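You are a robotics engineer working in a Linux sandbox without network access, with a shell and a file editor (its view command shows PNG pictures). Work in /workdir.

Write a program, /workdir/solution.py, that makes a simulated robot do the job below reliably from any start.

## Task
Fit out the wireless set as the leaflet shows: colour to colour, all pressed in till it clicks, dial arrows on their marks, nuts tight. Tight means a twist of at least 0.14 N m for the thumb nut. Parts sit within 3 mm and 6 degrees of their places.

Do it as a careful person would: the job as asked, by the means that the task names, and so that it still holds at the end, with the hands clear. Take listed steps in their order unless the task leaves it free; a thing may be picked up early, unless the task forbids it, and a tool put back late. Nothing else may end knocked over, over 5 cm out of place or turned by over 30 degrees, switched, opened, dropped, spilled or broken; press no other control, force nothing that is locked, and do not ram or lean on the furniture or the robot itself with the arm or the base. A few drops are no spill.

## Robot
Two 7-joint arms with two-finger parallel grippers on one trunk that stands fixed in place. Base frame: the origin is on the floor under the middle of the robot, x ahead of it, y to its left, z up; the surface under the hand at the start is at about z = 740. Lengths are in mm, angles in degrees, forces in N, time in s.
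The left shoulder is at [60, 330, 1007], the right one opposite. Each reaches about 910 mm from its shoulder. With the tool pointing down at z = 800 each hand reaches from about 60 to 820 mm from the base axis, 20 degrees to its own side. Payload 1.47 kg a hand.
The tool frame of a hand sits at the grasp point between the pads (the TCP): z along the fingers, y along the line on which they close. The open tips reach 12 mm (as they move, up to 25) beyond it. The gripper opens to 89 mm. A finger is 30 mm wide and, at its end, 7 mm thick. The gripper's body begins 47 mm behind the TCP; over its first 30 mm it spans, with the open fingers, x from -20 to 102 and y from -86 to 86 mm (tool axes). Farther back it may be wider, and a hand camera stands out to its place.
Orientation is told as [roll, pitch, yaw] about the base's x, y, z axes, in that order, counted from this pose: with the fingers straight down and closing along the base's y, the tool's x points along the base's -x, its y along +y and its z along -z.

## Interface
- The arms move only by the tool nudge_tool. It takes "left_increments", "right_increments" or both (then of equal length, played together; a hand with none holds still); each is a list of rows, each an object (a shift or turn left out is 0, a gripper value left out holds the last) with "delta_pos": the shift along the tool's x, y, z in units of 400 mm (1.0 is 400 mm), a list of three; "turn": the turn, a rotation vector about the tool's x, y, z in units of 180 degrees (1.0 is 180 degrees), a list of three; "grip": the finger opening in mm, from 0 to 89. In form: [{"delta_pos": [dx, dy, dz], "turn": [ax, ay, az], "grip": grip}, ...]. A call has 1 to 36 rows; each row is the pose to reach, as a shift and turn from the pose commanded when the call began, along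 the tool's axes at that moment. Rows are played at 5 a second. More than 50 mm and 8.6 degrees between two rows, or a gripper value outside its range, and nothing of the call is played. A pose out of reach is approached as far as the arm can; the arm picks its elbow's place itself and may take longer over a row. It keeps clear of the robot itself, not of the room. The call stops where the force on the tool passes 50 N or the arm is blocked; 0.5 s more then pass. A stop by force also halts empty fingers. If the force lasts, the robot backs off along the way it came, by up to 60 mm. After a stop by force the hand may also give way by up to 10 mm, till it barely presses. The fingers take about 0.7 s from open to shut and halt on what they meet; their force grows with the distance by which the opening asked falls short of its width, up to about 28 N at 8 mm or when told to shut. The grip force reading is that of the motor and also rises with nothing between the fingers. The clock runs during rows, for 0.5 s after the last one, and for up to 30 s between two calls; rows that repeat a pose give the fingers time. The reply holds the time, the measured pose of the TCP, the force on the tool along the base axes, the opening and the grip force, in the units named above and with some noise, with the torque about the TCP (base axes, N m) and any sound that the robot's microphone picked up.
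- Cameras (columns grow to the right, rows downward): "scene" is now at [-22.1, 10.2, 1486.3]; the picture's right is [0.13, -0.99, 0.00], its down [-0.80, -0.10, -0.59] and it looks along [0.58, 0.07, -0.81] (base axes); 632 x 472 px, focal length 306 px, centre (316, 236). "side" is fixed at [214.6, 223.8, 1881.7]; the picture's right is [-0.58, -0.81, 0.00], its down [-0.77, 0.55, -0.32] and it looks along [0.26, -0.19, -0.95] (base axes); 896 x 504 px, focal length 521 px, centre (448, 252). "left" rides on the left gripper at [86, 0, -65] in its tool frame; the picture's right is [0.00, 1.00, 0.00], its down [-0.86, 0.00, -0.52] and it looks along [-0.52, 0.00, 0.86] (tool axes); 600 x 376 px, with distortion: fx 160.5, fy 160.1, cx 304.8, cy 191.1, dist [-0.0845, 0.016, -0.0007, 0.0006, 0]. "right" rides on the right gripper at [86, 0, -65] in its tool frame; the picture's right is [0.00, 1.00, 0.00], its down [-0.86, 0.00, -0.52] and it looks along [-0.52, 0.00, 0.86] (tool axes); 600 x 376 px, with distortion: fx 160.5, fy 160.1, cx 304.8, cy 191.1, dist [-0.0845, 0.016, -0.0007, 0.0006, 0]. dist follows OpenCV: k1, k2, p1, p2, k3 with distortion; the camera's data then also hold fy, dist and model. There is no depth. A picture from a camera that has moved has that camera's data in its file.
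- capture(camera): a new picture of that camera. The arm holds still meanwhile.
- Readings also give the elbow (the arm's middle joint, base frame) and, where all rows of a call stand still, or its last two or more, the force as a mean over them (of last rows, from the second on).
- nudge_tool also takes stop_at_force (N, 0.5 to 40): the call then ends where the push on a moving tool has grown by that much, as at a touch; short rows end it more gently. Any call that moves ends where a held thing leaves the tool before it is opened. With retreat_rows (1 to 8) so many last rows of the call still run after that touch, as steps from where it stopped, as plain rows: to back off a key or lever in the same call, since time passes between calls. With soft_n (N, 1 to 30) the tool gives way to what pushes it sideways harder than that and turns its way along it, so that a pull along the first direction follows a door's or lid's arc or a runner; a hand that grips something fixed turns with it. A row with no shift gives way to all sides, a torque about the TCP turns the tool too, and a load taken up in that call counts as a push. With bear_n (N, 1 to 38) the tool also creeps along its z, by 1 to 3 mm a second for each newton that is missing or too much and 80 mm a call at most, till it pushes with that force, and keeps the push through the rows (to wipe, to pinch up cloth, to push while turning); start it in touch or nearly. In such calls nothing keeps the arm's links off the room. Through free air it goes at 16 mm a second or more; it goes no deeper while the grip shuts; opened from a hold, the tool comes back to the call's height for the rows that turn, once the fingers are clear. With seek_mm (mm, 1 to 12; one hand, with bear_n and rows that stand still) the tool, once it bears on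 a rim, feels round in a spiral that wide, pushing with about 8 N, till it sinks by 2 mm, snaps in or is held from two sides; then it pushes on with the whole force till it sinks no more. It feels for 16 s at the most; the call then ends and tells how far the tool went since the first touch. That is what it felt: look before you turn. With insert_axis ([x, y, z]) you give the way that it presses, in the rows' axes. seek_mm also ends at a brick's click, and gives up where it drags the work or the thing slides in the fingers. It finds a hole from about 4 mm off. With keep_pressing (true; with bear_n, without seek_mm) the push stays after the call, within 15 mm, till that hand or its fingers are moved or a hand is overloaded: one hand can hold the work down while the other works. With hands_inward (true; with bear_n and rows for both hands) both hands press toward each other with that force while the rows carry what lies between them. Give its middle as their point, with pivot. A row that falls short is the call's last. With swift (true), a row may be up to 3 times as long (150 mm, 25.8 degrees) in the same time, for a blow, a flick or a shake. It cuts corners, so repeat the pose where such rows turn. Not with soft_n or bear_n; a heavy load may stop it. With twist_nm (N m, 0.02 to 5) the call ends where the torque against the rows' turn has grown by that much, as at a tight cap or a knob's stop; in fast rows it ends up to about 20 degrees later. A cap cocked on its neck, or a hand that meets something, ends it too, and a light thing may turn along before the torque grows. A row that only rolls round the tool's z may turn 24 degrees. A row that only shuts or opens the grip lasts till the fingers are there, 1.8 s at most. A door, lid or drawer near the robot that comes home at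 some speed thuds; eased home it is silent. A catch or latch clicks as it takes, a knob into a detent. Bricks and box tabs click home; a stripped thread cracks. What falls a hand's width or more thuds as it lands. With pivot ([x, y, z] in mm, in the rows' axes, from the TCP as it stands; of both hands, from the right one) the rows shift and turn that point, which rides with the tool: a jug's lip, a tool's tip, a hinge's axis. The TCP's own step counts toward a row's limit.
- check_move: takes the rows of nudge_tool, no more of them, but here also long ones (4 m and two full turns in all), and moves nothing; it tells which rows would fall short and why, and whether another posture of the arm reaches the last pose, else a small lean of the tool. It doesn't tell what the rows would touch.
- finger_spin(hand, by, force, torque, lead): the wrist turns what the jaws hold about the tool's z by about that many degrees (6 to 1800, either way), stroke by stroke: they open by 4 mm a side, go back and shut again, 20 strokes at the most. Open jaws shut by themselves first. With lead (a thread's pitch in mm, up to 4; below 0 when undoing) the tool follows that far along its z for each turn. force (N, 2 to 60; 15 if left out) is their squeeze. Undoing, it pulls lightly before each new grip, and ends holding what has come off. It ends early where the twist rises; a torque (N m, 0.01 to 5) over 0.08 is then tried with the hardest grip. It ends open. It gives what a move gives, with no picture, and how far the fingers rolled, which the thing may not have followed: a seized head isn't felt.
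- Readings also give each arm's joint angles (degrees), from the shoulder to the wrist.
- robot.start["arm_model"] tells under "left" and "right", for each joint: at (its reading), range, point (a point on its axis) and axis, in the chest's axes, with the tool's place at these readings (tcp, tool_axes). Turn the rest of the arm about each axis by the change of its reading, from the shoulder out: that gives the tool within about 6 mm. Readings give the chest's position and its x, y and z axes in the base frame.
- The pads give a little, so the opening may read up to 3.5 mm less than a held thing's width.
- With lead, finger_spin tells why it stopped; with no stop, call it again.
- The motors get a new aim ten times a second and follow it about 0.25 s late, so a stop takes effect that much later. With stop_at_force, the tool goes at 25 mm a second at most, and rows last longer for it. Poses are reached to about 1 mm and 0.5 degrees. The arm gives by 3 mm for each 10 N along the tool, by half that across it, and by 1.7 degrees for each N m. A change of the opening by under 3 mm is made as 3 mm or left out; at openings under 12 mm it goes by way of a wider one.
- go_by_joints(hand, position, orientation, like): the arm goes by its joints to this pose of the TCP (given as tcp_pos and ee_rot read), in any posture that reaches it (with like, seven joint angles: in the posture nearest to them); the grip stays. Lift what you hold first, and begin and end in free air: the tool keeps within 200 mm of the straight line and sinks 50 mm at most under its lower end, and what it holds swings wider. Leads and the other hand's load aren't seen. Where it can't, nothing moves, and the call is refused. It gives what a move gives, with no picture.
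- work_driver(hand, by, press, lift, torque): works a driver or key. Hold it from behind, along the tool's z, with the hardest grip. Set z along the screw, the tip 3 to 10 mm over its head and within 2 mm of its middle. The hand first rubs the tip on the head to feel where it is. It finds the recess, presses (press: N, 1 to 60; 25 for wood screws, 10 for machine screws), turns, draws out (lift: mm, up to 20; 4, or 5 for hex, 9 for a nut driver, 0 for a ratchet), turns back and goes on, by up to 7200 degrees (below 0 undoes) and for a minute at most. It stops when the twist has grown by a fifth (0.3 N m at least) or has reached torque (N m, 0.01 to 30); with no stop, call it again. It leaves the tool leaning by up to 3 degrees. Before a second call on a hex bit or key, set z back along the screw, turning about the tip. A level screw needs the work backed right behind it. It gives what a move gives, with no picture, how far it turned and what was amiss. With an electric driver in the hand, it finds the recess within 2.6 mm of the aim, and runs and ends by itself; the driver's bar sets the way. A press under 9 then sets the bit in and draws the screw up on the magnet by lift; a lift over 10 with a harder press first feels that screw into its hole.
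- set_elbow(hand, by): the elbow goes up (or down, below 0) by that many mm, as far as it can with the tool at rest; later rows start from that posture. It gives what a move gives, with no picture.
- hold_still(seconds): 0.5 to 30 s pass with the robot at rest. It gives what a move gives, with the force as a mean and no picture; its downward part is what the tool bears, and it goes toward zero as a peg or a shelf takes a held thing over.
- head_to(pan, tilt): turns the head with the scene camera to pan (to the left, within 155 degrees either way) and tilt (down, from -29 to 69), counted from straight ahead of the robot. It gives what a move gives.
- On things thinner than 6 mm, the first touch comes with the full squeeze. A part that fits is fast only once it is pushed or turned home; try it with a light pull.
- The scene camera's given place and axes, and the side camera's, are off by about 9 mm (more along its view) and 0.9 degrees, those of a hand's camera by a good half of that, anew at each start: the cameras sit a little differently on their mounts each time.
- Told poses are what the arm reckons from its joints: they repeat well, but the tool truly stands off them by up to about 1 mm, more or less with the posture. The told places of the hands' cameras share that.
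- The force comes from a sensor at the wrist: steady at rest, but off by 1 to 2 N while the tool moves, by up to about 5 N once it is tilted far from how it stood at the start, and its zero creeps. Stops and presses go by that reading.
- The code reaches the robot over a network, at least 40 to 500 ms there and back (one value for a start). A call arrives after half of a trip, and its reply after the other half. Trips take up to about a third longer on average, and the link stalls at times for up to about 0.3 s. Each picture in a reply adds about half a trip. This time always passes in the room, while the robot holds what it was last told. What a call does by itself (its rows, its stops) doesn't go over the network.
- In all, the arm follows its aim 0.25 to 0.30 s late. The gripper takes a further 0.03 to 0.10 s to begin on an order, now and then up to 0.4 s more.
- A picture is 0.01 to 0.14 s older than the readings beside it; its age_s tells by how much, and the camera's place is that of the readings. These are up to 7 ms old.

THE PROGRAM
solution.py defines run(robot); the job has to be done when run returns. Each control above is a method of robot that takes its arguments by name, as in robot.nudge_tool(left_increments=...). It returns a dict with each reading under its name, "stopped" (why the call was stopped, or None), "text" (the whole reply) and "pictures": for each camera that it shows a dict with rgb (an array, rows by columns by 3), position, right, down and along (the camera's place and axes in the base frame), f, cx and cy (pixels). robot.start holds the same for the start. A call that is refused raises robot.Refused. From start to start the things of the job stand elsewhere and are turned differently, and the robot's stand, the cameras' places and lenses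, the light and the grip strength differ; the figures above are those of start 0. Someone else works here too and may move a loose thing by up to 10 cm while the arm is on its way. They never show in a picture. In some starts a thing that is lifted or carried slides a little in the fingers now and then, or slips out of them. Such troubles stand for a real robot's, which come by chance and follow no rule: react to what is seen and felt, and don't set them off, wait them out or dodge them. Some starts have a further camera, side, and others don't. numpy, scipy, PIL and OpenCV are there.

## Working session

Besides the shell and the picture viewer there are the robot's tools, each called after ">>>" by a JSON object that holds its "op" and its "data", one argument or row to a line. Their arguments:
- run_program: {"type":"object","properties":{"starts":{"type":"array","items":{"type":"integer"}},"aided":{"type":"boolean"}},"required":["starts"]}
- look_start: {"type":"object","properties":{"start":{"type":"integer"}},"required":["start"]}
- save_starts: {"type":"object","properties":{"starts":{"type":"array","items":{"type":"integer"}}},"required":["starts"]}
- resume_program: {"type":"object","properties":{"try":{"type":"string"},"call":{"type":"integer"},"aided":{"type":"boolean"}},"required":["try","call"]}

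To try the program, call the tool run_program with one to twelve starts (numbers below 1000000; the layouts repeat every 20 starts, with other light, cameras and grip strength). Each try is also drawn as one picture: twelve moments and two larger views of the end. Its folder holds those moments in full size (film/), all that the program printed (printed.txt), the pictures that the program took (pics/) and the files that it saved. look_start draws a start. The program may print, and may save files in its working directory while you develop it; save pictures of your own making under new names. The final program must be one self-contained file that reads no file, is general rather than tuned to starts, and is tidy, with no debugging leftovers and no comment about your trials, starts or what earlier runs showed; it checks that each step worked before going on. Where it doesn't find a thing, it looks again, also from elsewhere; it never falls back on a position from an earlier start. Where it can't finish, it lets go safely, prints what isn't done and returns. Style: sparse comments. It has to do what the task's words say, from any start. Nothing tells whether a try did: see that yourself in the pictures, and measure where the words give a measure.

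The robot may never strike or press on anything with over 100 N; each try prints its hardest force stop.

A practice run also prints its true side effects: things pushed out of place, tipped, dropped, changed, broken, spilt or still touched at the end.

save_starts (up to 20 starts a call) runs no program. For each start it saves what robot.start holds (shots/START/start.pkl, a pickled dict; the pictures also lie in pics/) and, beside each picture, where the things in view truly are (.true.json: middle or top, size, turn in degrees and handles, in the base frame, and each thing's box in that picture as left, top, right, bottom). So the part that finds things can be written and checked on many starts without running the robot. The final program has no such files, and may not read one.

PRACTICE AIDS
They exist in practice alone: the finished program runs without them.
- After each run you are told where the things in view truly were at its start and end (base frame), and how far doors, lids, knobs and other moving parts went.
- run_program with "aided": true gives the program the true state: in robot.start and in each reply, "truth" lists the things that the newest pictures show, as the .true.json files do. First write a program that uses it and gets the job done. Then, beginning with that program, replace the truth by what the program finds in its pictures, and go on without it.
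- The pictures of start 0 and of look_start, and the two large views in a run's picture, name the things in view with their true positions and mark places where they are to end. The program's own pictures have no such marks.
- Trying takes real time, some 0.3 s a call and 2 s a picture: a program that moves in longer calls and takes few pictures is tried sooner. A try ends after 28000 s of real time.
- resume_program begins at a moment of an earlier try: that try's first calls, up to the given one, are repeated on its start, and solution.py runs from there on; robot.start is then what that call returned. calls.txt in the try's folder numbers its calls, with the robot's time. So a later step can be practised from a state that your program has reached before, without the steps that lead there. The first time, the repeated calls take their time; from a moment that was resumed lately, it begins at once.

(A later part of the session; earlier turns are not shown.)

```bash
cd /workdir && cat src/m_look.py
```

```text
# ---------------------------------------------------------------- looking

PARKED, MOST_SWEEPS = (330, 440, 1130), 20


def eye_pose(eye, yaw, down):
    """The tool pose that brings its camera to this place, looking along the yaw and so many degrees down."""
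    rot = spin(Z, yaw) @ spin(Y, np.subtract(down, 58.8)) @ TOOL_DOWN
    return pose(rot, eye - turned(rot, CAMERA[:3, 3]))


def way_out(arm, tool, width, world, length=45.0):
    """The freest straight way out of this pose for the fingers, as a shift."""
    angles = np.arange(-90, 91, 10)
    ways = spin(Y, angles) @ -Z @ tool[:3, :3].T
    frames = shifted(tool, ways[:, None] * (length * np.linspace(0.15, 1, 9) ** 2)[:, None])
    gaps = np.minimum(clearance(frames, finger_spheres(width), world), clearance(frames, BODY, world))
    merit = np.minimum(gaps, 4).min(axis=1) + np.minimum(gaps, 20).mean(axis=1) / 5 + ways[:, 2] - np.abs(angles) / 150
    return length * ways[np.argmax(merit - np.minimum(arm.reach(frames[:, -1], Solids())[0], 50) / 10)]


def stiff(shift, turn, rot=np.eye(3)):
    """A stiffness for refine, from how far a pose may be off along and about the axes of rot."""
    axes = np.kron(np.eye(2), rot)
    return axes @ np.diag(4 / np.square(np.r_[np.broadcast_to(shift, 3), np.broadcast_to(turn, 3)])) @ axes.T


def corrected(view, seen, true):
    """The view, moved so that what it showed at one frame lies at the other."""
    view = copy(view)
    view.told = true @ inverse(seen) @ view.told
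    return view


def unseen_side(views, place):
    """The slanting direction from the place that lies farthest from all the views."""
    ways = unit(circle(24) + 0.7 * Z)
    return ways[np.max([ways @ unit(view.eye - place) for view in views] or [ways[:, 0]], axis=0).argmin()]


def key_spin(kind, frame, views, cover, turns):
    """For each turn, how plainly the views show the pale stripe of a valve's key there."""
    stripe = (spin(Z, np.add.outer(turns, (-22, -3, 3, 22))) @ (13 * X))[:, :, None] + np.outer(np.arange(-33, -22, 2.0), Z)
    total, weight = np.zeros(len(turns)), 0.3
    for view in views:
        seen = shifted(frame, refine(kind.shape, frame[None], [view], (2, 1.5, 1), cover, stiff(1.0, 0.2))[0, :3, 3] - frame[:3, 3])
        points, eye = carry(seen, stripe.reshape(-1, 3)).reshape(stripe.shape), carry(inverse(seen), [view.eye])[0]
        light = view.tones(view.project(points))[0]
        ridge = light[:, 1:3].mean(axis=1) - light[:, ::3].max(axis=1)
        shown = view.shows(points, cover + kind.shape.solids.grown(-1).moved(seen)).all(axis=1)
        trust = shown * np.clip(3 * spin(Z, turns) @ X @ unit(eye * (1, 1, 0)) - 1.7, 0, 1)[:, None] * (130 / np.linalg.norm(eye)) ** 2
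        total, weight = total + (trust * np.clip(ridge, 0, 2)).mean(axis=1), weight + trust.mean(axis=1)
    return total / weight


def arrow_spin(kind, frame, views, cover, turns):
    """For each turn, how well the views' pictures of a dial's top match its arrow."""
    arrow = cv2.fillPoly(np.zeros((233, 233), np.uint8), [np.int32(np.multiply(ARROW, 8) + 116)], 1)
    arrow = cv2.GaussianBlur(arrow.astype(np.float32), (0, 0), 6)[::4, ::4]
    face, total, weight = level_grid(pose(), 14.5, 14.5, 11, 0.5), np.zeros(len(turns)), 0.05
    within = (np.linalg.norm(face[..., :2], axis=-1) < 14.5).astype(np.float32)
    for view in views:
        facing = dot(unit(view.eye - frame[:3, 3]), frame[:3, 2])
        if facing > 0.35 and view.shows(carry(frame, face[within > 0][::20]), cover).mean() > 0.85:
            plans = (view.sample(view.project(level_grid(frame @ pose(spin(Z, turn)), 17.5, 17.5, 11, 0.5))).mean(axis=-1) for turn in turns)
            trust = (facing * 150 / np.linalg.norm(view.eye - frame[:3, 3])) ** 2
            total += trust * np.nan_to_num([cv2.matchTemplate(plan, arrow, cv2.TM_CCOEFF_NORMED, mask=within).max() for plan in plans], posinf=0)
            weight += trust
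    return np.maximum(total / weight, 0) ** 2 * 0.6


def best_spin(kind, frame, views, cover, span=180):
    """The frame spun about its axis to where the arrow or key shows, and how plainly it shows."""
    turns = np.arange(-span, span, 1.0)
    scores = (key_spin if kind.sort == "valve" else arrow_spin)(kind, frame, views, cover, turns)
    return frame @ pose(spin(Z, turns[ndimage.gaussian_filter1d(scores, 2, mode="wrap").argmax()])), scores.max()


class Lookout:
    """Keeps track of where things are, and moves the arms among them."""

    def __init__(self, robot):
        state = dict(robot.start, clicks=0)
        self.arms = [Arm(robot, hand, state) for hand in HANDS]
        self.arms[0].other, self.arms[1].other = self.arms[::-1]
        self.parts = [Part(seat.kind) for seat in leaflet()]
        self.room, self.planner, self.ghosts, self.sweeps = None, None, [], 0

    def loose(self):
        return [part for part in self.parts if not part.seat]

    def world(self, arm):
        things = self.planner.world() if self.planner else box((200, 1500), (-1500, 1500), (0, 1010))
        return things + arm.other.solids()

    def cover(self, part):
        """What may hide the part from a camera."""
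        return self.planner.world(part).grown(-0.7).near(part.frame[:3, 3], 200)

    def go(self, arm, tool, then=None, stages=9):
        """Travel to the tool pose, in a posture that also suits the pose that is to follow."""
        world = self.world(arm)
        first, (q,) = arm.reach((tool if then is None else then)[None], world, arm.q, 2.5)
        second, (q,) = arm.reach(tool[None], world, q, 1.25, 6.0)
        if np.isinf(first + second):
            raise Trouble("out of reach")
        arm.travel(q, tool, world, self.room.inside if arm.load else None, stages)

    def park(self, arm):
        tools = pose(spin(Z, np.arange(0, 360, 30)) @ TOOL_DOWN, np.multiply(PARKED, (1, arm.side, 1)))
        for _ in range(3):
            with suppress(Trouble):
                if np.linalg.norm((arm.tool - tools[0])[:3, 3]) > 20:
                    self.go(arm, tools[arm.reach(tools, Solids(), arm.q, cling=3.0)[0].argmin()])
                return
            arm.nudge(shifted(arm.aim, way_out(arm, arm.tool, arm.width, self.world(arm), 60)), stop_at_force=6, step=5)
        raise Trouble(f"the {arm.hand} arm is hemmed in")

    def use(self, arm):
        """Have the other arm keep out of this one's way."""
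        if not arm.other.load:
            self.park(arm.other)

    def peek(self, arm, tool, room=0.0):
        """A picture from this pose, raised till the hand has so much room; none if the arm can't get there."""
        with suppress(Trouble):
            if arm.load:
                return []
            self.use(arm)
            if arm.width < 85:
                arm.grip(89)
            tools = shifted(tool, np.outer(np.arange(0, 150, 5), Z))
            self.go(arm, tools[np.argmax(clearance(tools, arm.spheres(), self.planner.world()) > room)], stages=3)
            return [arm.capture()]
        return []

    def overview(self):
        """Views from high above, and the case's frame as they show it."""
        views = []
        for x, apart, yaw, down in ((314, 330, 0, 59), (560, 340, 180, 79), (480, 250, 180, 85), (640, 420, 180, 70)):
            for arm in self.arms:
                with suppress(Trouble):
                    self.go(arm, eye_pose([x, 70 + arm.side * apart, 1160], yaw, down))
                    views.append(arm.capture())
            if len(views) >= 4:
                cases, likeness = spot_case(views)
                if likeness > 0.24 - 0.01 * len(views):
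                    return views, cases[0]
        raise Trouble("the set was not found")

    def view_panel(self, case):
        views = []
        for arm in self.arms:
            for yaw, down in ((-100, 60), (-140, 85), (180, 50), (130, 85), (90, 75)):
                eye = case[:3, 3] + (-20, 80 * arm.side, PANEL) - 195 * spin(Z, arm.side * yaw) @ spin(Y, down) @ X
                views += self.peek(arm, eye_pose(np.minimum(eye, (self.room.far - 45, 1e4, 1e4)), arm.side * yaw, down), 38)
        return views

    def tune_cameras(self, case):
        """Calibrate the hands' cameras on the panel; gives the case's frame."""
        views, guesses, cameras = [], [case], [arm.camera for arm in self.arms]
        for _ in range(2):
            views += self.view_panel(guesses[0])
            with suppress(Trouble):
                guesses = [spot_case(views)[0][0], case]
                case = tune(views, guesses, cameras)
                for camera in cameras:
                    balance(views, case, camera)
                return case
        raise Trouble("the panel was not recognised")

    def survey(self):
        """Find the set and the parts; look closer at what is doubtful, and again for what is missing."""
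        views, case = self.overview()
        room = self.room = Room(case)
        room.extras = box((0, 1500), (-1500, 1500), (0, 865))
        self.planner = Planner(room, self.arms, self.parts)
        room.case = self.tune_cameras(case)
        room.trays = np.array([find_tray(views, room.case, end) for end in (-1, 1)])
        low = self.sweep()
        room.measure(views + low)
        room.measure_back(views + low, Solids())
        self.find(self.parts, low)
        room.measure_back(views + low, union(part.solids for part in self.parts))
        for tries in range(3):
            for part in self.parts:
                if part.frame is not None and part.score < part.kind.sure * (1.15 if tries == 0 and "cream" in part.kind.name else 0.95):
                    with suppress(Trouble):
                        self.inspect(part)
            if tries == 2 or all(part.frame is not None for part in self.parts):
                break
            self.review()
        found = [part for part in self.parts if part.frame is not None]
        room.measure_back(views + low, union(part.solids for part in found))
        room.holders = union(HOLDERS[part.kind.name].moved(levelled(part.kind, part.frame)) for part in found
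                             if part.kind.name in HOLDERS and room.level(part.frame[:3, 3]) == TRAY)

    def sweep(self):
        """Low views all over the table, from other places each time."""
        (_, right, _), (far, left, _) = self.room.spread()
        ahead, aside, down = ((0, 0, 74), (-40, 70, 88), (20, -60, 58))[self.sweeps % 3]
        self.sweeps += 1
        xs, ys = far + ahead - np.array([50, 150, 250, 350]), np.linspace(left + 30, right - 30, 6) + aside
        lanes = [(self.arms[0], ys[2::-1]), (self.arms[1], ys[3:])]
        return [view for arm, own in lanes for lane, y in enumerate(own) for x in xs[::(-1) ** lane]
                for view in self.peek(arm, eye_pose([x, y, 898 + down], 180, down), 10)]

    def find(self, parts, views, near=None, ghosts=()):
        """Look for these parts in the views, all over the table or about a place, but not where the ghosts are."""
        room = self.room
        low, high = np.array([room.near, room.right, 0]), np.array([room.far + 70, room.left, PANEL + 1 if self.sweeps > 1 else TRAY + 1])
        if near is not None:
            low, high = np.maximum(low, near - 170), np.r_[np.minimum(high, near + 170)[:2], PANEL + 1]
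        for part in parts:
            part.frame = None
        if parts and views and np.all(high - low > 40):
            find_parts(parts, [part for part in self.parts if part not in parts] + list(ghosts), views, room, low, high)

    def look(self, place, size, count, without=(), wanted=(), downs=(35, 52, 70), distances=(90, 125, 170)):
        """Pictures of a place from several sides, the first ones from about the wanted directions."""
        yaw, down, distance, aside, lower = np.array(list(itertools.product(range(0, 360, 30), downs, distances, (-35, 0, 35), (0, 15, 30)))).T
        rays, arms = spin(Z, yaw) @ spin(Y, down) @ X, [arm for arm in self.arms if not arm.load]
        eyes = place - rays * (distance + size)[:, None]
        tools, spheres = eye_pose(eyes, yaw + aside, down + lower), np.r_[finger_spheres(89)[np.r_[0:8, 34:46]], BODY, BETWEEN_FINGERS]
        points, holder = place + np.r_[circle(5) * 0.6, [0.4 * Z]] * size, union(arm.solids() for arm in self.arms if arm.load)
        cover = self.planner.world(*without).grown(-0.7) + union(gripper_solids(arm.width).moved(arm.tool) for arm in self.arms if arm.load)
        cost = distance / 40 + np.abs(aside) / 50 + (lower > 15) / 3 + 8 * cover.near(place, 200).hide(*np.broadcast_arrays(points, eyes[:, None])).mean(axis=1)
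        tips = carry(tools, spheres[:8, :3])
        cost[(clearance(tools, spheres, self.planner.world() + holder.grown(25) + TRUNK) < 15) | np.any(tips[..., 2] < self.room.level(tips) + 40, axis=1)] = np.inf
        views, wanted = [], list(wanted)
        for _ in range(count + 4):
            total = cost + (angle_between(-rays, wanted[len(views)]) / 12 if len(views) < len(wanted) else 0)
            best = np.argsort(total)[:200]
            costs = np.array([arm.reach(tools[best], self.room.walls() + holder.grown(30), arm.q)[0] + total[best]
                              + 2 * (bool(views) and arm.camera is not views[-1].camera) for arm in arms])
            if np.isinf(costs.min()):
                break
            pick = best[costs.min(axis=0).argmin()]
            new = self.peek(arms[costs.min(axis=1).argmin()], tools[pick])
            cost += (9 if new else 2) * np.maximum(1 - angle_between(rays, rays[pick]) / 100, 0) ** 2
            cost[pick], views = np.inf, views + new
            if len(views) == count:
                break
        return views

    def size_up(self, part, views):
        """Fit the part afresh near where it was taken to be; gives whether it is there."""
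        kind, place = part.kind, part.frame[:3, 3]
        cover, ground = self.cover(part), self.planner.ground(part).near(place, 90)
        if part.socketed or not views:
            return part.socketed
        fits = [polish(kind, part.frame[None], views, cover, ground)]
        if kind.sort == "coil":
            fits.append(polish(kind, fits[0][0] @ pose(spin(X, np.arange(20, 360, 20))), views, cover, ground))
        if fits[0][1] < kind.sure or kind.sort in ("nut", "knob", "dial", "plug"):
            patch = kind.patches[0]
            fits.append(fit_at(kind, patch, carry(fits[0][0], patch.anchors).mean(axis=0), views, cover, ground))
        frame, part.score = max(fits, key=lambda fit: fit[1])
        part.score *= belief(kind, frame, self.room)
        there = part.score > kind.sure * max(0.6, 0.8 - 0.05 * part.troubles)
        if there:
            part.frame = frame
        return there

    def inspect(self, part):
        """Make sure of the poses of the part and its neighbours from close by; gives the views."""
        kind, place, axis = part.kind, part.frame[:3, 3], part.frame[:3, 2]
        ends = [axis + 0.6 * Z, 0.6 * Z - axis] if kind.name == "knob" and abs(axis[2]) < 0.6 else []
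        views = self.look(place, kind.size, 3, without=[part], wanted=ends)
        there = self.size_up(part, views)
        if 0.5 * kind.sure < part.score < 0.9 * kind.sure:
            views += self.look(place, kind.size, 2, without=[part], wanted=[unseen_side(views, place)])
            there = self.size_up(part, views)
        if not there:
            ghost = Part(kind, part.frame)
            self.seek_near(part, place)
            if part.frame is None or part.score < 0.8 * kind.sure or np.linalg.norm(part.frame[:3, 3] - place) > 4:
                self.ghosts.append(ghost)
                raise Trouble(f"the {kind.name} was not where it had been seen")
        for other in self.loose():
            if other is not part and other.solids.distance(place) < kind.size + 35 and not self.size_up(other, views):
                frame = other.frame
                self.find([other], views, place)
                other.frame = other.frame if other.frame is not None and other.score > other.kind.sure else frame
        return views

    def find_key(self, part, views):
        """Spin the part's frame to its arrow or key; gives whether that was seen."""
        valve, hinted = part.kind.sort == "valve", False
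        if part.frame[2, 2] < (0.97 if valve else 0.3):
            return False
        place, enough = part.frame[:3, 3] - 25 * valve * Z, 0.7 if valve else 0.3
        for _ in range(5):
            frame, plainness = best_spin(part.kind, part.frame, views, self.cover(part))
            if plainness > enough:
                part.frame = frame
                return True
            hinted = valve and plainness > 0.08 and not hinted
            enough = 0.3 if hinted else enough
            side = frame[:3, 0] + 0.7 * Z if hinted else unseen_side(views, place)
            views += self.look(place, 15 if valve else part.kind.size, 1, without=[part], wanted=[side])
        return False

    def seek_near(self, part, place):
        place = place * (1, 1, 0) + (self.room.level(place) + 15) * Z
        self.find([part], self.look(place, 70, 4, downs=(55, 75), distances=(130, 160)), place)

    def follow_case(self, views):
        """The case's frame as these views show it; as it was, if they don't."""
        case, plain = self.room.case, 40 + 30 * len(views)
        cover = union(part.solids for part in self.parts).grown(1).moved(inverse(case))
        seen, agreeing = calibrate(views, case, (), (5, 3, 2), cover)
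        if agreeing.sum() < 1.5 * plain:
            fits = [calibrate(views, guess, (), (14, 10, 7, 5, 3, 2), cover) for guess in [case] + spot_case(views, case)[0]]
            elsewhere, more = max(fits, key=lambda fit: fit[1].sum())
            if more.sum() > max(plain, 1.5 * agreeing.sum()):
                return elsewhere
        return seen if agreeing.sum() > max(plain - 35, len(agreeing) / 2) else case

    def move_case(self, case):
        for part in self.parts:
            if part.seat or part.socketed:
                part.frame = case @ inverse(self.room.case) @ part.frame
        self.room.case = case

    def track_case(self):
        views = self.look(self.room.case[:3, 3] + PANEL * Z, 0, 3, downs=(55, 75), distances=(230, 260))
        self.move_case(self.follow_case(views))

    def review(self):
        """Sweep the table again: follow the case, check the loose parts and look for the missing ones."""
        views = self.sweep()
        self.move_case(self.follow_case(best_views(views, self.room.case[:3, 3] + PANEL * Z, Solids(), 6)))
        lost = [part for part in self.loose() if part.frame is None or not self.size_up(part, best_views(views, part.frame[:3, 3], self.cover(part), 6))]
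        self.find(lost, views, ghosts=self.ghosts)
        self.ghosts = []

    def locate(self, kind):
        """The loose part of this kind that was seen best; sweeps the table for it if need be."""
        for tries in range(4):
            seen = [part for part in self.loose() if part.kind is kind and part.frame is not None]
            if seen:
                return max(seen, key=lambda part: part.score - part.troubles / 10)
            if tries < 3 and self.sweeps < MOST_SWEEPS:
                self.review()
        return None
```

```bash
cd /workdir && cat src/g_fit.py src/i_find.py && cat dev/wrap.py
```

```text
# ---------------------------------------------------------------- fitting shapes to pictures

EDGE_WORTH = np.array([{"mirror": 0.3, "none": 0.3}.get(paint, 1) for paint in PAINTS])


def sightlines(shape, frames, view, cover):
    """The outline points of the shape at frames[n] that the view shows, with the way across each edge."""
    points, tangents, outward, inside, outside, seen = shape.outline(carry(inverse(frames), [view.eye])[:, 0])
    which, rot = np.nonzero(seen)[0], frames[np.nonzero(seen)[0], :3, :3]
    points = turned(rot, points[seen]) + frames[which, :3, 3]
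    across = unit(np.cross(points - view.eye, turned(rot, tangents[seen])))
    across *= np.sign(dot(across, turned(rot, outward[seen])))[:, None]
    good = view.shows(points, cover)
    pixels = view.project(points[good])
    stride = (view.project((points + 0.1 * across)[good]) - pixels) * 10
    return which[good], points[good], across[good], pixels, stride, inside[seen][good], outside[seen][good]


def edge_strength(view, pixels, gap, inside, outside):
    """How well the picture shows an edge from one paint to the other at pixels[n, k], looking a gap to both sides."""
    inner, outer = view.sample(pixels - gap), view.sample(pixels + gap)
    contrast = np.linalg.norm(inner - outer, axis=-1) / (np.mean(inner + outer, axis=-1) / 2 + 60)
    inside, outside = inside[:, None], outside[:, None]
    own, past = view.paint(pixels - 1.5 * gap, inside), view.paint(pixels + 1.5 * gap, np.where(outside > 0, outside, inside))
    return contrast, (0.15 + 0.85 * own) * np.where(outside > 0, 0.15 + 0.85 * past, 1 - 0.7 * past)


def refine(shape, frames, views, reaches, cover=Solids(), stiffness=None):
    """Pull poses frames[n] onto the edges in the views, searching ever less far (mm)."""
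    start = frames
    stiffness = np.diag([0.01] * 3 + [0.002] * 3) if stiffness is None else stiffness
    for reach in reaches:
        rows = []
        for view in views:
            which, points, across, pixels, stride, inside, outside = sightlines(shape, frames, view, cover)
            scale, offsets = np.linalg.norm(stride, axis=1), np.linspace(-reach, reach, 17)
            gap = unit(stride) * np.maximum(1, scale * reach / 8)[:, None]
            contrast, match = edge_strength(view, pixels[:, None] + stride[:, None] * offsets[:, None], gap[:, None], inside, outside)
            match = ndimage.maximum_filter1d(match, 3, axis=1)
            shift, height = strongest(contrast ** 0.5 * match * (1 - 0.4 * (offsets / reach) ** 2), offsets)
            lever = np.radians(np.cross(points - frames[which, :3, 3], across))
            rows.append(np.c_[which, across, lever, shift, np.minimum(height / 0.4, 1) ** 3 * scale ** 2 * EDGE_WORTH[inside]])
        rows = np.concatenate(rows)
        which, slope, shift, trust = rows[:, 0].astype(int), rows[:, 1:7], rows[:, 7], rows[:, 8]
        member = (which == np.arange(len(frames))[:, None]).astype(float)
        drift = np.c_[frames[:, :3, 3] - start[:, :3, 3], Rotation.from_matrix(frames[:, :3, :3] @ start[:, :3, :3].swapaxes(1, 2)).as_rotvec(degrees=True)]
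        step = np.zeros((len(frames), 6))
        for tolerance in (0.8, 0.4, 0.3):
            weights = member * trust / (1 + ((dot(slope, step[which]) - shift) / (tolerance * reach)) ** 2)
            normal = (weights @ (slope[:, :, None] * slope[:, None]).reshape(-1, 36)).reshape(-1, 6, 6)
            step = np.linalg.solve(normal + stiffness + 0.01 * np.eye(6), (weights @ (slope * shift[:, None]) - drift @ stiffness)[..., None])[..., 0]
        frames = pose(Rotation.from_rotvec(step[:, 3:], degrees=True).as_matrix() @ frames[:, :3, :3], frames[:, :3, 3] + step[:, :3])
    return frames


def edge_score(shape, frames, views, cover=Solids(), slack=0.0):
    """The share of each pose's outline that the views bear out."""
    total, count = np.zeros((2, len(frames)))
    for view in views:
        which, _, _, pixels, stride, inside, outside = sightlines(shape, frames, view, cover)
        gap = unit(stride) * (1 + slack * np.linalg.norm(stride, axis=1, keepdims=True))
        contrast, match = edge_strength(view, pixels[:, None], gap[:, None], inside, outside)
        weight = np.where(inside == outside, 0.08, EDGE_WORTH[inside]) * np.linalg.norm(stride, axis=1)
        total += np.bincount(which, weight * (match * contrast / (contrast + 0.15))[:, 0], len(frames))
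        count += np.bincount(which, weight, len(frames))
    return total / (count + 5)


def skin_points(shape, frames, view, cover):
    points, normals, paints, areas = shape.skin[:, :3], shape.skin[:, 3:6], shape.skin[:, 6].astype(int), shape.skin[:, 7]
    eyes = carry(inverse(frames), [view.eye])
    facing = dot(unit(eyes - points), normals)
    mirrors_table = (paints == PAINTS.index("mirror")) & (dot(2 * facing[..., None] * normals - unit(eyes - points), frames[:, None, 2, :3]) < 0)
    which, k = np.nonzero((facing > 0.3) & (paints > 0) & ~mirrors_table & ~shape.covered(points + normals + 0 * eyes, eyes))
    world = turned(frames[which, :3, :3], points[k]) + frames[which, :3, 3]
    good = view.shows(world, cover)
    weight = areas[k] * facing[which, k] / np.sum((world - view.eye) ** 2, axis=1) * view.focus[0] ** 2
    return which[good], view.project(world[good]), paints[k][good], weight[good]


def skin_score(shape, frames, views, cover=Solids()):
    """How well each pose's skin has its paints in the views; small patches count for more than their area."""
    total, seen = np.zeros((2, len(frames) * len(PAINTS)))
    for view in views:
        which, pixels, paints, weight = skin_points(shape, frames, view, cover)
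        total += np.bincount(which * len(PAINTS) + paints, weight * view.paint(pixels, paints), len(total))
        seen += np.bincount(which * len(PAINTS) + paints, weight, len(total))
    total, seen = total.reshape(len(frames), -1), seen.reshape(len(frames), -1)
    return np.sum(total / np.sqrt(seen + 1e-6), axis=1) / (np.sum(np.sqrt(seen), axis=1) + 1)


def resting_turns(tilts, step):
    """Rotations that lean a part's axis by each of these tilts toward all sides."""
    return np.array([spin(Z, yaw) @ spin(Y, tilt) for tilt in tilts
                     for yaw in np.linspace(0, 360, max(1, round(360 * np.sin(np.radians(tilt)) / step)), endpoint=False)])


# ---------------------------------------------------------------- finding the parts

@dataclass(eq=False)
class Patch:
    """How a part shows from above: a spot or ring of one paint, its heights, its places on the part, and the part's likely turns."""
    paint: str
    radius: float
    heights: tuple
    anchors: list
    turns: np.ndarray
    hole: float = 0.0


@dataclass(eq=False)
class Kind:
    """A kind of part: its patches, the tilts at which it rests, a match that leaves no doubt, and how high a holder may carry it."""
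    name: str
    patches: list
    rests: tuple
    sure: float
    raised: float = 0.0
    round: bool = True

    @property
    def shape(self):
        return SHAPES[self.name]

    @property
    def sort(self):
        return self.name.split()[-1]

    @property
    def keyed(self):
        return self.sort in ("dial", "valve")

    @property
    def size(self):
        return np.linalg.norm(self.shape.hull, axis=1).max()

    @property
    def flip(self):
        """The half turn that swaps the part's ends and keeps its patch in place."""
        return shifted(REVERSE, 2 * np.mean(self.patches[0].anchors, axis=0))

    @cached_property
    def grasps(self):
        return Grasps(self)


def spun(turns, step):
    return (turns[:, None] @ spin(Z, np.arange(0, 360, step))).reshape(-1, 3, 3)


def coil_patches(paint, radius):
    return [Patch(paint, radius, (16, 32), [0 * Z], spun(resting_turns((0, 25, 55), 24), 30) @ spin(Y, 90), 14),
            Patch(paint, 15, (56,), [(radius - 8) * Z], spin(Z, np.arange(0, 180, 12)))]


REVERSE = pose(spin(Y, 180))
ANY_TURN = resting_turns((0, 22, 45, 68, 90, 112, 135, 158, 180), 22)
DIAL_TURNS = np.r_[spun(resting_turns((0, 22), 25), 24), resting_turns((70, 130, 180), 30)]
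KINDS = {kind.name: kind for kind in [
    *[Kind(f"{paint} coil", coil_patches(paint, radius), (90, -90, 0), 0.45, round=False) for paint, radius in COIL_RADII.items()],
    *[Kind(f"{name} valve", [Patch(paint, 19, (32, 56), np.outer((4 + extra / 2, 18 + extra), Z), ANY_TURN)], (0, 82.5), 0.46)
      for name, paint, extra in (("blue", "blue", 0), ("orange", "orange", 12), ("silver", "mirror", 0))],
    Kind("link", [Patch("copper", 8, (8,), np.outer((-32, -16, 0, 16, 32), X), spin(Z, np.arange(0, 180, 10)))], (0,), 0.55, 8, False),
    Kind("dial", [Patch("silver", 31, (8, 16), [-4 * Z], DIAL_TURNS)], (0, 180), 0.45),
    *[Kind(f"{paint} plug", [Patch(paint, 8, (8,), np.outer((0, 5, 10), Z), ANY_TURN)], (89, 180), 0.55) for paint, _, _ in PLUG_SOCKETS],
    Kind("nut", [Patch("brass", 10, (8,), [3 * Z], resting_turns((0, 45, 90, 135, 180), 45))], (0, 46, 90, 180), 0.55),
    Kind("knob", [Patch("cream", 12, (16,), [0 * Z], resting_turns((0, 45, 90, 135, 180), 30))], (0, 90, 180), 0.58),
    Kind("cartridge", [Patch("cream", 7, (8,), np.outer((-14, -7, 0, 7, 14), Z), resting_turns((90,), 12))], (90,), 0.5, 4)]}

HOLDERS = {"link": union(box((15 * side, 21 * side), (-15, 15), (-10, -2.4)) for side in (-1, 1)),
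           "cartridge": union(box((-3, 10), (-10, 10), (17 * side, 29 * side)) for side in (-1, 1))}


@dataclass(eq=False)
class Part:
    kind: Kind
    frame: np.ndarray = None
    score: float = 0.0
    seat: "Seat" = None
    left_in: "Seat" = None
    socketed: bool = False
    troubles: int = 0
    fell_at: np.ndarray = None
    missed: list = field(default_factory=list)

    @property
    def solids(self):
        return Solids() if self.frame is None else self.kind.shape.solids.moved(self.frame)

    def fall(self):
        self.frame, self.fell_at = None, self.frame[:3, 3]


def levelled(kind, frames):
    """Round parts spun about their axis till their y lies level."""
    return frames @ pose(spin(Z, np.degrees(np.arctan2(-frames[..., 2, 1], -frames[..., 2, 0])) * kind.round))


def gaps(kind, frames, ground):
    return ground.distance(carry(frames, kind.shape.hull)).min(axis=-1)


def settled(kind, frames, ground):
    """The nearest poses in which the part rests squarely."""
    ups = spin(Y, np.array(kind.rests))[:, 2] @ levelled(kind, frames)[:, :3, :3].swapaxes(1, 2)
    frames = pose(align(ups[np.arange(len(ups)), ups[..., 2].argmax(axis=1)], Z) @ frames[:, :3, :3], frames[:, :3, 3])
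    gap = gaps(kind, frames, ground)
    return shifted(frames, np.outer(np.where(np.abs(gap - kind.raised) < np.abs(gap), kind.raised, 0) - gap, Z))


def match(kind, frames, views, cover, ground=None):
    """How well the views bear out each pose; less for one that floats above the ground or cuts into it."""
    score = np.sqrt(edge_score(kind.shape, frames, views, cover, 0.3) * skin_score(kind.shape, frames, views, cover))
    if ground is None:
        return score
    gap = gaps(kind, frames, ground)
    return score / np.sqrt(1 + (np.minimum(gap + 0.7, 0) / 4) ** 2 + (np.maximum(gap - kind.raised - 1, 0) / 12) ** 2)


def belief(kind, frame, room):
    """How far a match counts in this pose: the leaflet's pictures and the valve sockets look like parts."""
    free = room.back.distance(frame[:3, 3]) > 0 and gaps(kind, frame, room.stands) > -8
    return 1.0 if free and POSTS.moved(room.case).distance(frame[:3, 3]) > -4 else 0.7


def best_views(views, place, cover, count):
    seeing = [view for view in views if view.shows(place[None] + 6 * Z, cover)[0]]
    return sorted(seeing, key=lambda view: np.linalg.norm(view.eye - place))[:count]


def hole_depth(frame, views, cover):
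    """Above zero if the middle of a knob's underside looks darker than the ring about it, below zero if it looks plain."""
    middles, ring = carry(frame, np.r_[circle(6) * 1.2, [0 * Z]] - 11.3 * Z), carry(frame, circle(12) * 6.5 - 11.3 * Z)
    total = 0.0
    for view in views:
        facing = dot(unit(middles[-1] - view.eye), frame[:3, 2])
        if facing > 0.4 and view.shows(middles - frame[:3, 2], cover).all():
            dark = np.percentile(view.tones(view.project(ring))[0], 30) - view.tones(view.project(middles))[0].min()
            total += np.clip(dark - 0.2, -0.2, 0.4) * (facing * 150 / np.linalg.norm(middles[-1] - view.eye)) ** 2
    return total


def polish(kind, frames, views, cover, ground):
    """The best pose near these or their reverses, free or resting squarely, and its match."""
    free = refine(kind.shape, np.r_[frames, frames @ kind.flip], views, (4, 3, 2, 1.5), cover)
    square = refine(kind.shape, settled(kind, free, ground), views, (3, 2, 1.5), cover, LEVEL)
    frames, props = np.r_[free, square], np.sum(ground.distances(carry(free, kind.shape.hull)).min(axis=1) < 2.5, axis=1)
    scores = match(kind, frames, views, cover, ground)
    pick = np.argmax(scores * np.r_[np.where(props > 1, 0.95, 0.8), np.ones(len(square))])
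    best = frames[pick]
    if kind.name == "knob" and hole_depth(best @ REVERSE, views, cover) > hole_depth(best, views, cover):
        best = best @ REVERSE
    return best, scores[pick]


def fit_at(kind, patch, place, views, cover, ground):
    """The best pose of a kind of part whose patch is near this place, and its match."""
    cover, ground = cover.near(place, 130), ground.near(place, 80)
    views = best_views(views, place, cover, 6)
    if len(views) < 2:
        return pose(pos=place), 0.0
    frames = np.concatenate([pose(patch.turns, place - patch.turns @ anchor) for anchor in patch.anchors])
    frames = shifted(frames, np.outer(np.clip(-gaps(kind, frames, ground), -10, 10), Z))
    rough = skin_score(kind.shape, frames, views[:3], cover) + edge_score(kind.shape, frames, views[:3], cover, slack=2.5)
    rough /= 1 + (np.minimum(gaps(kind, frames, ground), 0) / 12) ** 2
    frames = refine(kind.shape, frames[np.argsort(-rough)[:12]], views, (patch.radius / 4 + 4, 5, 4), cover)
    return polish(kind, frames[np.argsort(-match(kind, frames, views, cover, ground))[:3]], views, cover, ground)


def stands_out(layer, patch, step):
    """How much more of the paint lies within the patch's outline than about it and in its hole."""
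    size = round(1.5 * patch.radius / step) + 1
    radii = np.hypot(*np.mgrid[-size:size + 1, -size:size + 1]) * step
    inner = ramp(patch.radius - radii, step) * ramp(radii - patch.hole, step) if patch.hole else ramp(patch.radius - radii, step)
    outer = ramp(radii - patch.radius - step, step) * (radii <= size * step) + 4 * (radii < patch.hole - step)
    return cv2.filter2D(layer, -1, inner / inner.sum() - outer / outer.sum())


def leads(kinds, views, room, low, high, step=4):
    """For each kind, the patches that stand out between the bounds, with their places, best first."""
    def on_wood(eye, points):
        behind = eye + (points - eye) * ((eye[2] - TABLE) / (eye[2] - points[:, 2:]))
        return (room.inside(behind) & (CASE.moved(room.case).distance(behind + 20 * Z) > 0)) | (points[:, 2] > PANEL)

    grid = level_grid(pose(pos=[*(low + high)[:2] / 2, 0]), *(high - low)[:2] / 2, 0, step)
    grid[..., 2] = room.level(grid)
    likely = (grid[..., 2] <= high[2]) * np.where(room.back.distance(grid + Z) > 0, 1, 0.3)
    wanted, layers = {(height, patch.paint) for kind in kinds for patch in kind.patches for height in patch.heights}, {}
    for height, group in itertools.groupby(sorted(wanted), key=lambda item: item[0]):
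        paints = [paint for _, paint in group]
        volume, weight = blend(views, grid + height * Z, painted(*paints), room.blocks().grown(-1), 340, on_wood)
        layers.update({(paint, height): volume[..., k] * (weight > 0.3) for k, paint in enumerate(paints)})
    found = {kind: [] for kind in kinds}
    for kind in kinds:
        for patch in kind.patches:
            score = np.array([stands_out(layers[patch.paint, height], patch, step) * likely for height in patch.heights])
            span = round(2 * patch.radius / step) + 1
            peaks = (score == ndimage.maximum_filter(score, (3, span, span))) & (score > 0.1)
            places = (grid + np.array(patch.heights)[:, None, None, None] * Z)[peaks]
            found[kind] += [(value, patch, place) for value, place in zip(score[peaks], places)]
    return {kind: [item[1:] for item in sorted(items, key=lambda item: -item[0])] for kind, items in found.items()}


def find_parts(parts, others, views, room, low, high):
    """Give each of the parts the pose between the bounds that matches best: the sure ones first, then the doubtful and those at the edge."""
    kinds, missing = [kind for kind in KINDS.values() if any(part.kind is kind for part in parts)], list(parts)
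    waiting, fits = leads(kinds, views, room, low, high), []
    taken, ground = union(part.solids for part in others), room.ground()

    def accept(kind, frame, score):
        nonlocal taken
        part = next((part for part in missing if part.kind is kind), None)
        if part and room.inside(frame[:3, 3], -8) and gaps(kind, frame, taken) > -4 and taken.distance(frame[:3, 3]) > 0:
            part.frame, part.score = frame, score
            taken += part.solids
            missing.remove(part)

    for tries in (2, 3, 5):
        for kind in kinds:
            for _ in range(tries):
                waiting[kind] = [(patch, place) for patch, place in waiting[kind] if taken.distance(place) > 2]
                if waiting[kind] and any(part.kind is kind for part in missing):
                    frame, score = fit_at(kind, *waiting[kind].pop(0), views, ground.grown(-1) + taken, ground + taken)
                    fits.append((kind, frame, score * belief(kind, frame, room)))
                    if fits[-1][2] > kind.sure and room.inside(frame[:3, 3], 10):
                        accept(*fits.pop())
    for kind, frame, score in sorted(fits, key=lambda fit: -fit[2] / fit[0].sure):
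        if score > 0.65 * kind.sure:
            accept(kind, frame, score)




# ================================================================ DEV WRAPPER
import os, pickle, time, traceback, functools
np.set_printoptions(precision=1, suppress=True, linewidth=200)
LOG = open('log.txt', 'w'); EVENTS = []; DEPTH = [0]; STATE = {'n': 0, 't': 0, 'truth': [], 'job': None}
def log(*a): print(' ' * DEPTH[0] + ' '.join(map(str, a)), file=LOG, flush=True)
def claim(n=40):
    for k in range(n):
        try: os.close(os.open(f'/tmp/claim_{k}', os.O_CREAT | os.O_EXCL)); return k
        except FileExistsError: pass
    return 0
class Proxy:
    def __init__(s, r): s.r = r; s.start = r.start; s.Refused = r.Refused
    def __getattr__(s, name):
        def f(**kw):
            t = time.time(); STATE['n'] += 1
            if STATE['t'] > 4800: raise RuntimeError('too long')
            try: r = getattr(s.r, name)(**kw)
            except s.r.Refused as e:
                log('REFUSED', name, str(e)[:90], *([np.round(kw['like']), 'from', np.round(STATE['q' + kw['hand']])] if 'like' in kw else [])); raise
            if r.get('truth'): STATE['truth'] = r['truth']
            if name == 'capture': return r
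            STATE['t'] = r['time']; STATE.update({'q' + h: r[h + '_joint angles'] for h in HANDS})
            if 'like' in kw and np.abs(np.subtract(kw['like'], STATE['q' + kw['hand']])).max() > 8: log('STRAYED', np.round(kw['like']), np.round(STATE['q' + kw['hand']]))
            h = kw.get('hand') or ('left' if 'left_increments' in kw else 'right')
            extra = [l[:110] for l in r['text'].split('\n') if l and not l.startswith(('left_', 'right_', 'time', 'chest', 'head pan', 'stopped', 'truth')) and 'joints allow' not in l and 'camera moved' not in l]
            opts = {k: v for k, v in kw.items() if k in ('stop_at_force', 'bear_n', 'seek_mm', 'twist_nm', 'by')}
            log(f"#{STATE['n']} {name[:5]} {h[0]} t={r['time']:.0f}", np.array(r[h + '_tcp_pos']), np.round(r[h + '_ee_rot']), 'F', np.array(r[h + '_contact_force']), 'g', r[h + '_grip_width'],
                opts or '', (r['stopped'] or '').replace('stopped in row','row').replace('; the commanded pose is now the measured one','').replace(' hand)',')')[:70], extra or '', '%.0fs' % (time.time() - t))
            return r
        return f
def fr(f):
    if f is None: return 'None'
    return f"{f[:3, 3]} z{(f[:3, 2] * 100).round().astype(int)} x{np.degrees(np.arctan2(f[1, 0], f[0, 0])):.0f}"
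def truth_of(part):
    if part.frame is None: return ''
    c = [t for t in STATE['truth'] if 'centre' in t and part.kind.name in t['name']]
    if not c: return ''
    t = min(c, key=lambda t: np.linalg.norm(t['centre'] - part.frame[:3, 3]))
    return f"| T-off {np.array(t['centre']) - part.frame[:3, 3]} " + ' '.join(f'{k}={t[k]}' for k in t if k in ('turn', 'tilt', 'turn_deg', 'tilt_deg', 'yaw'))
def brief(x):
    if isinstance(x, Part): return f'<{x.kind.name} {fr(x.frame)} s={x.score:.2f} {truth_of(x)}>'
    if isinstance(x, Arm): return x.hand + (' ' + brief(x.load) if x.load else '')
    if isinstance(x, Seat): return f'seat {x.kind.name}'
    if isinstance(x, Grip): return f'grip {x.arm.hand} w{x.width:.0f} {fr(x.frame)}'
    if isinstance(x, Move): return f'move {x.cost:.1f} {[brief(g) for g in x.grips]} -> {fr(x.target)} {"SEAT" if x.seat else "REST"}'
    if isinstance(x, View): return f'v{x.n}'
    if isinstance(x, Kind): return x.name
    if isinstance(x, np.ndarray): return fr(x) if x.shape == (4, 4) else str(x) if x.size < 5 else f'arr{x.shape}'
    if isinstance(x, (list, tuple)): return '[' + ' '.join(map(brief, x[:5])) + ']'
    if isinstance(x, float): return f'{x:.2f}'
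    if isinstance(x, Solids): return ''
    return str(x)[:60]
def plain(x):
    if isinstance(x, Part): return ('part', x.kind.name, x.frame, x.score, x.seat is not None)
    if isinstance(x, Arm): return ('arm', x.hand, x.tool, x.width, x.hold, plain(x.load), x.q)
    if isinstance(x, View): return ('view', x.n)
    if isinstance(x, Seat): return ('seat', x.kind.name, x.frame)
    if isinstance(x, Kind): return ('kind', x.name)
    if isinstance(x, Grip): return ('grip', x.arm.hand, x.frame, x.width)
    if isinstance(x, Move): return ('move', x.cost, plain(x.grips), x.target, x.seat is not None)
    if isinstance(x, (list, tuple)): return [plain(y) for y in x]
    if isinstance(x, Solids): return None
    return x
def dump():
    j = STATE['job']
    if j and j.room:
        r = j.room; sol = lambda s: (s.frames, s.halves, s.rounded)
        pickle.dump(dict(events=EVENTS, views=VIEWS, cams={a.hand: (a.camera.mount, a.camera.steel) for a in j.arms},
                         room=dict(holders=sol(r.holders), case=r.case, trays=r.trays, extras=sol(r.extras), back=sol(r.back), stands=sol(r.stands), near=r.near, far=r.far, left=r.left, right=r.right),
                         start={k: v for k, v in j.arms[0].robot.start.items() if k != 'pictures'}), open('events.pkl', 'wb'))
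def traced(owner, name, after=True):
    f = getattr(owner, name) if owner else globals()[name]
    @functools.wraps(f)
    def g(*a, **k):
        args = a[1:] if owner else a
        if owner in (Fitter, Lookout, Handler): STATE['job'] = a[0]
        before = [brief(x) for x in args]; log('>', name, *before); DEPTH[0] += 1; c = time.process_time()
        ev = dict(name=name, n0=STATE['n'], args=plain(args), parts=plain(STATE['job'].parts) if STATE['job'] else None); EVENTS.append(ev)
        try:
            r = f(*a, **k)
        except Trouble as e:
            DEPTH[0] -= 1; log('!', name, 'TROUBLE', e); ev.update(n1=STATE['n'], trouble=str(e)); dump(); raise
        DEPTH[0] -= 1; ev.update(n1=STATE['n'], after=plain(args), result=plain(r), truth=STATE['truth'])
        if after: log('<', name, '' if r is None else brief(r), *[brief(x) for x, b in zip(args, before) if brief(x) != b], 'cpu %.1f' % (time.process_time() - c))
        if name in ('advance', 'survey'): dump()
        return r
    setattr(owner, name, g) if owner else globals().__setitem__(name, g)
VIEWS = {}
_capture = Arm.capture
def capture(self):
    v = _capture(self); v.n = STATE['n']; VIEWS[v.n] = (self.hand, v.tool, self.width)
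    off = np.linalg.norm(v.told[:3, 3] - (v.tool @ CAMERA)[:3, 3])
    return v
Arm.capture = capture
_init = Trouble.__init__
def _trouble(self, *a): _init(self, *a); log('~', str(a[0])[:100]) if 'refused' not in a[0] else None
Trouble.__init__ = _trouble
for _n in TRACE_LOOK.split(): traced(Lookout, _n)
for _n in TRACE_FIT.split(): traced(Fitter, _n)
for _n in TRACE_HAND.split(): traced(Handler, _n)
traced(None, 'fit_hold')
for _n in ('route', 'put_aside', 'in_the_way', 'snatch'): traced(Planner, _n)
traced(None, 'best_spin'); traced(Arm, 'push')
_leaflet, _run = leaflet, run
def run(robot):
    k = claim(); log('BEGIN', k, time.strftime('%X'), os.getcwd())
    try:
        if SUBSETS:
            seats = leaflet(); seats = [seats[i] for i in SUBSETS[k % len(SUBSETS)]]
            Fitter(Proxy(robot)).fit_out(seats)
            print([(s.kind.name, s.done) for s in seats])
        else: _run(Proxy(robot))
    except Exception:
        log(traceback.format_exc()); print(traceback.format_exc()[-500:])
    dump()
    import resource
    log('END', time.strftime('%X'), 'cpu %.0f' % time.process_time(), 'rss', resource.getrusage(resource.RUSAGE_SELF).ru_maxrss // 1024, 't', STATE['t'])
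```

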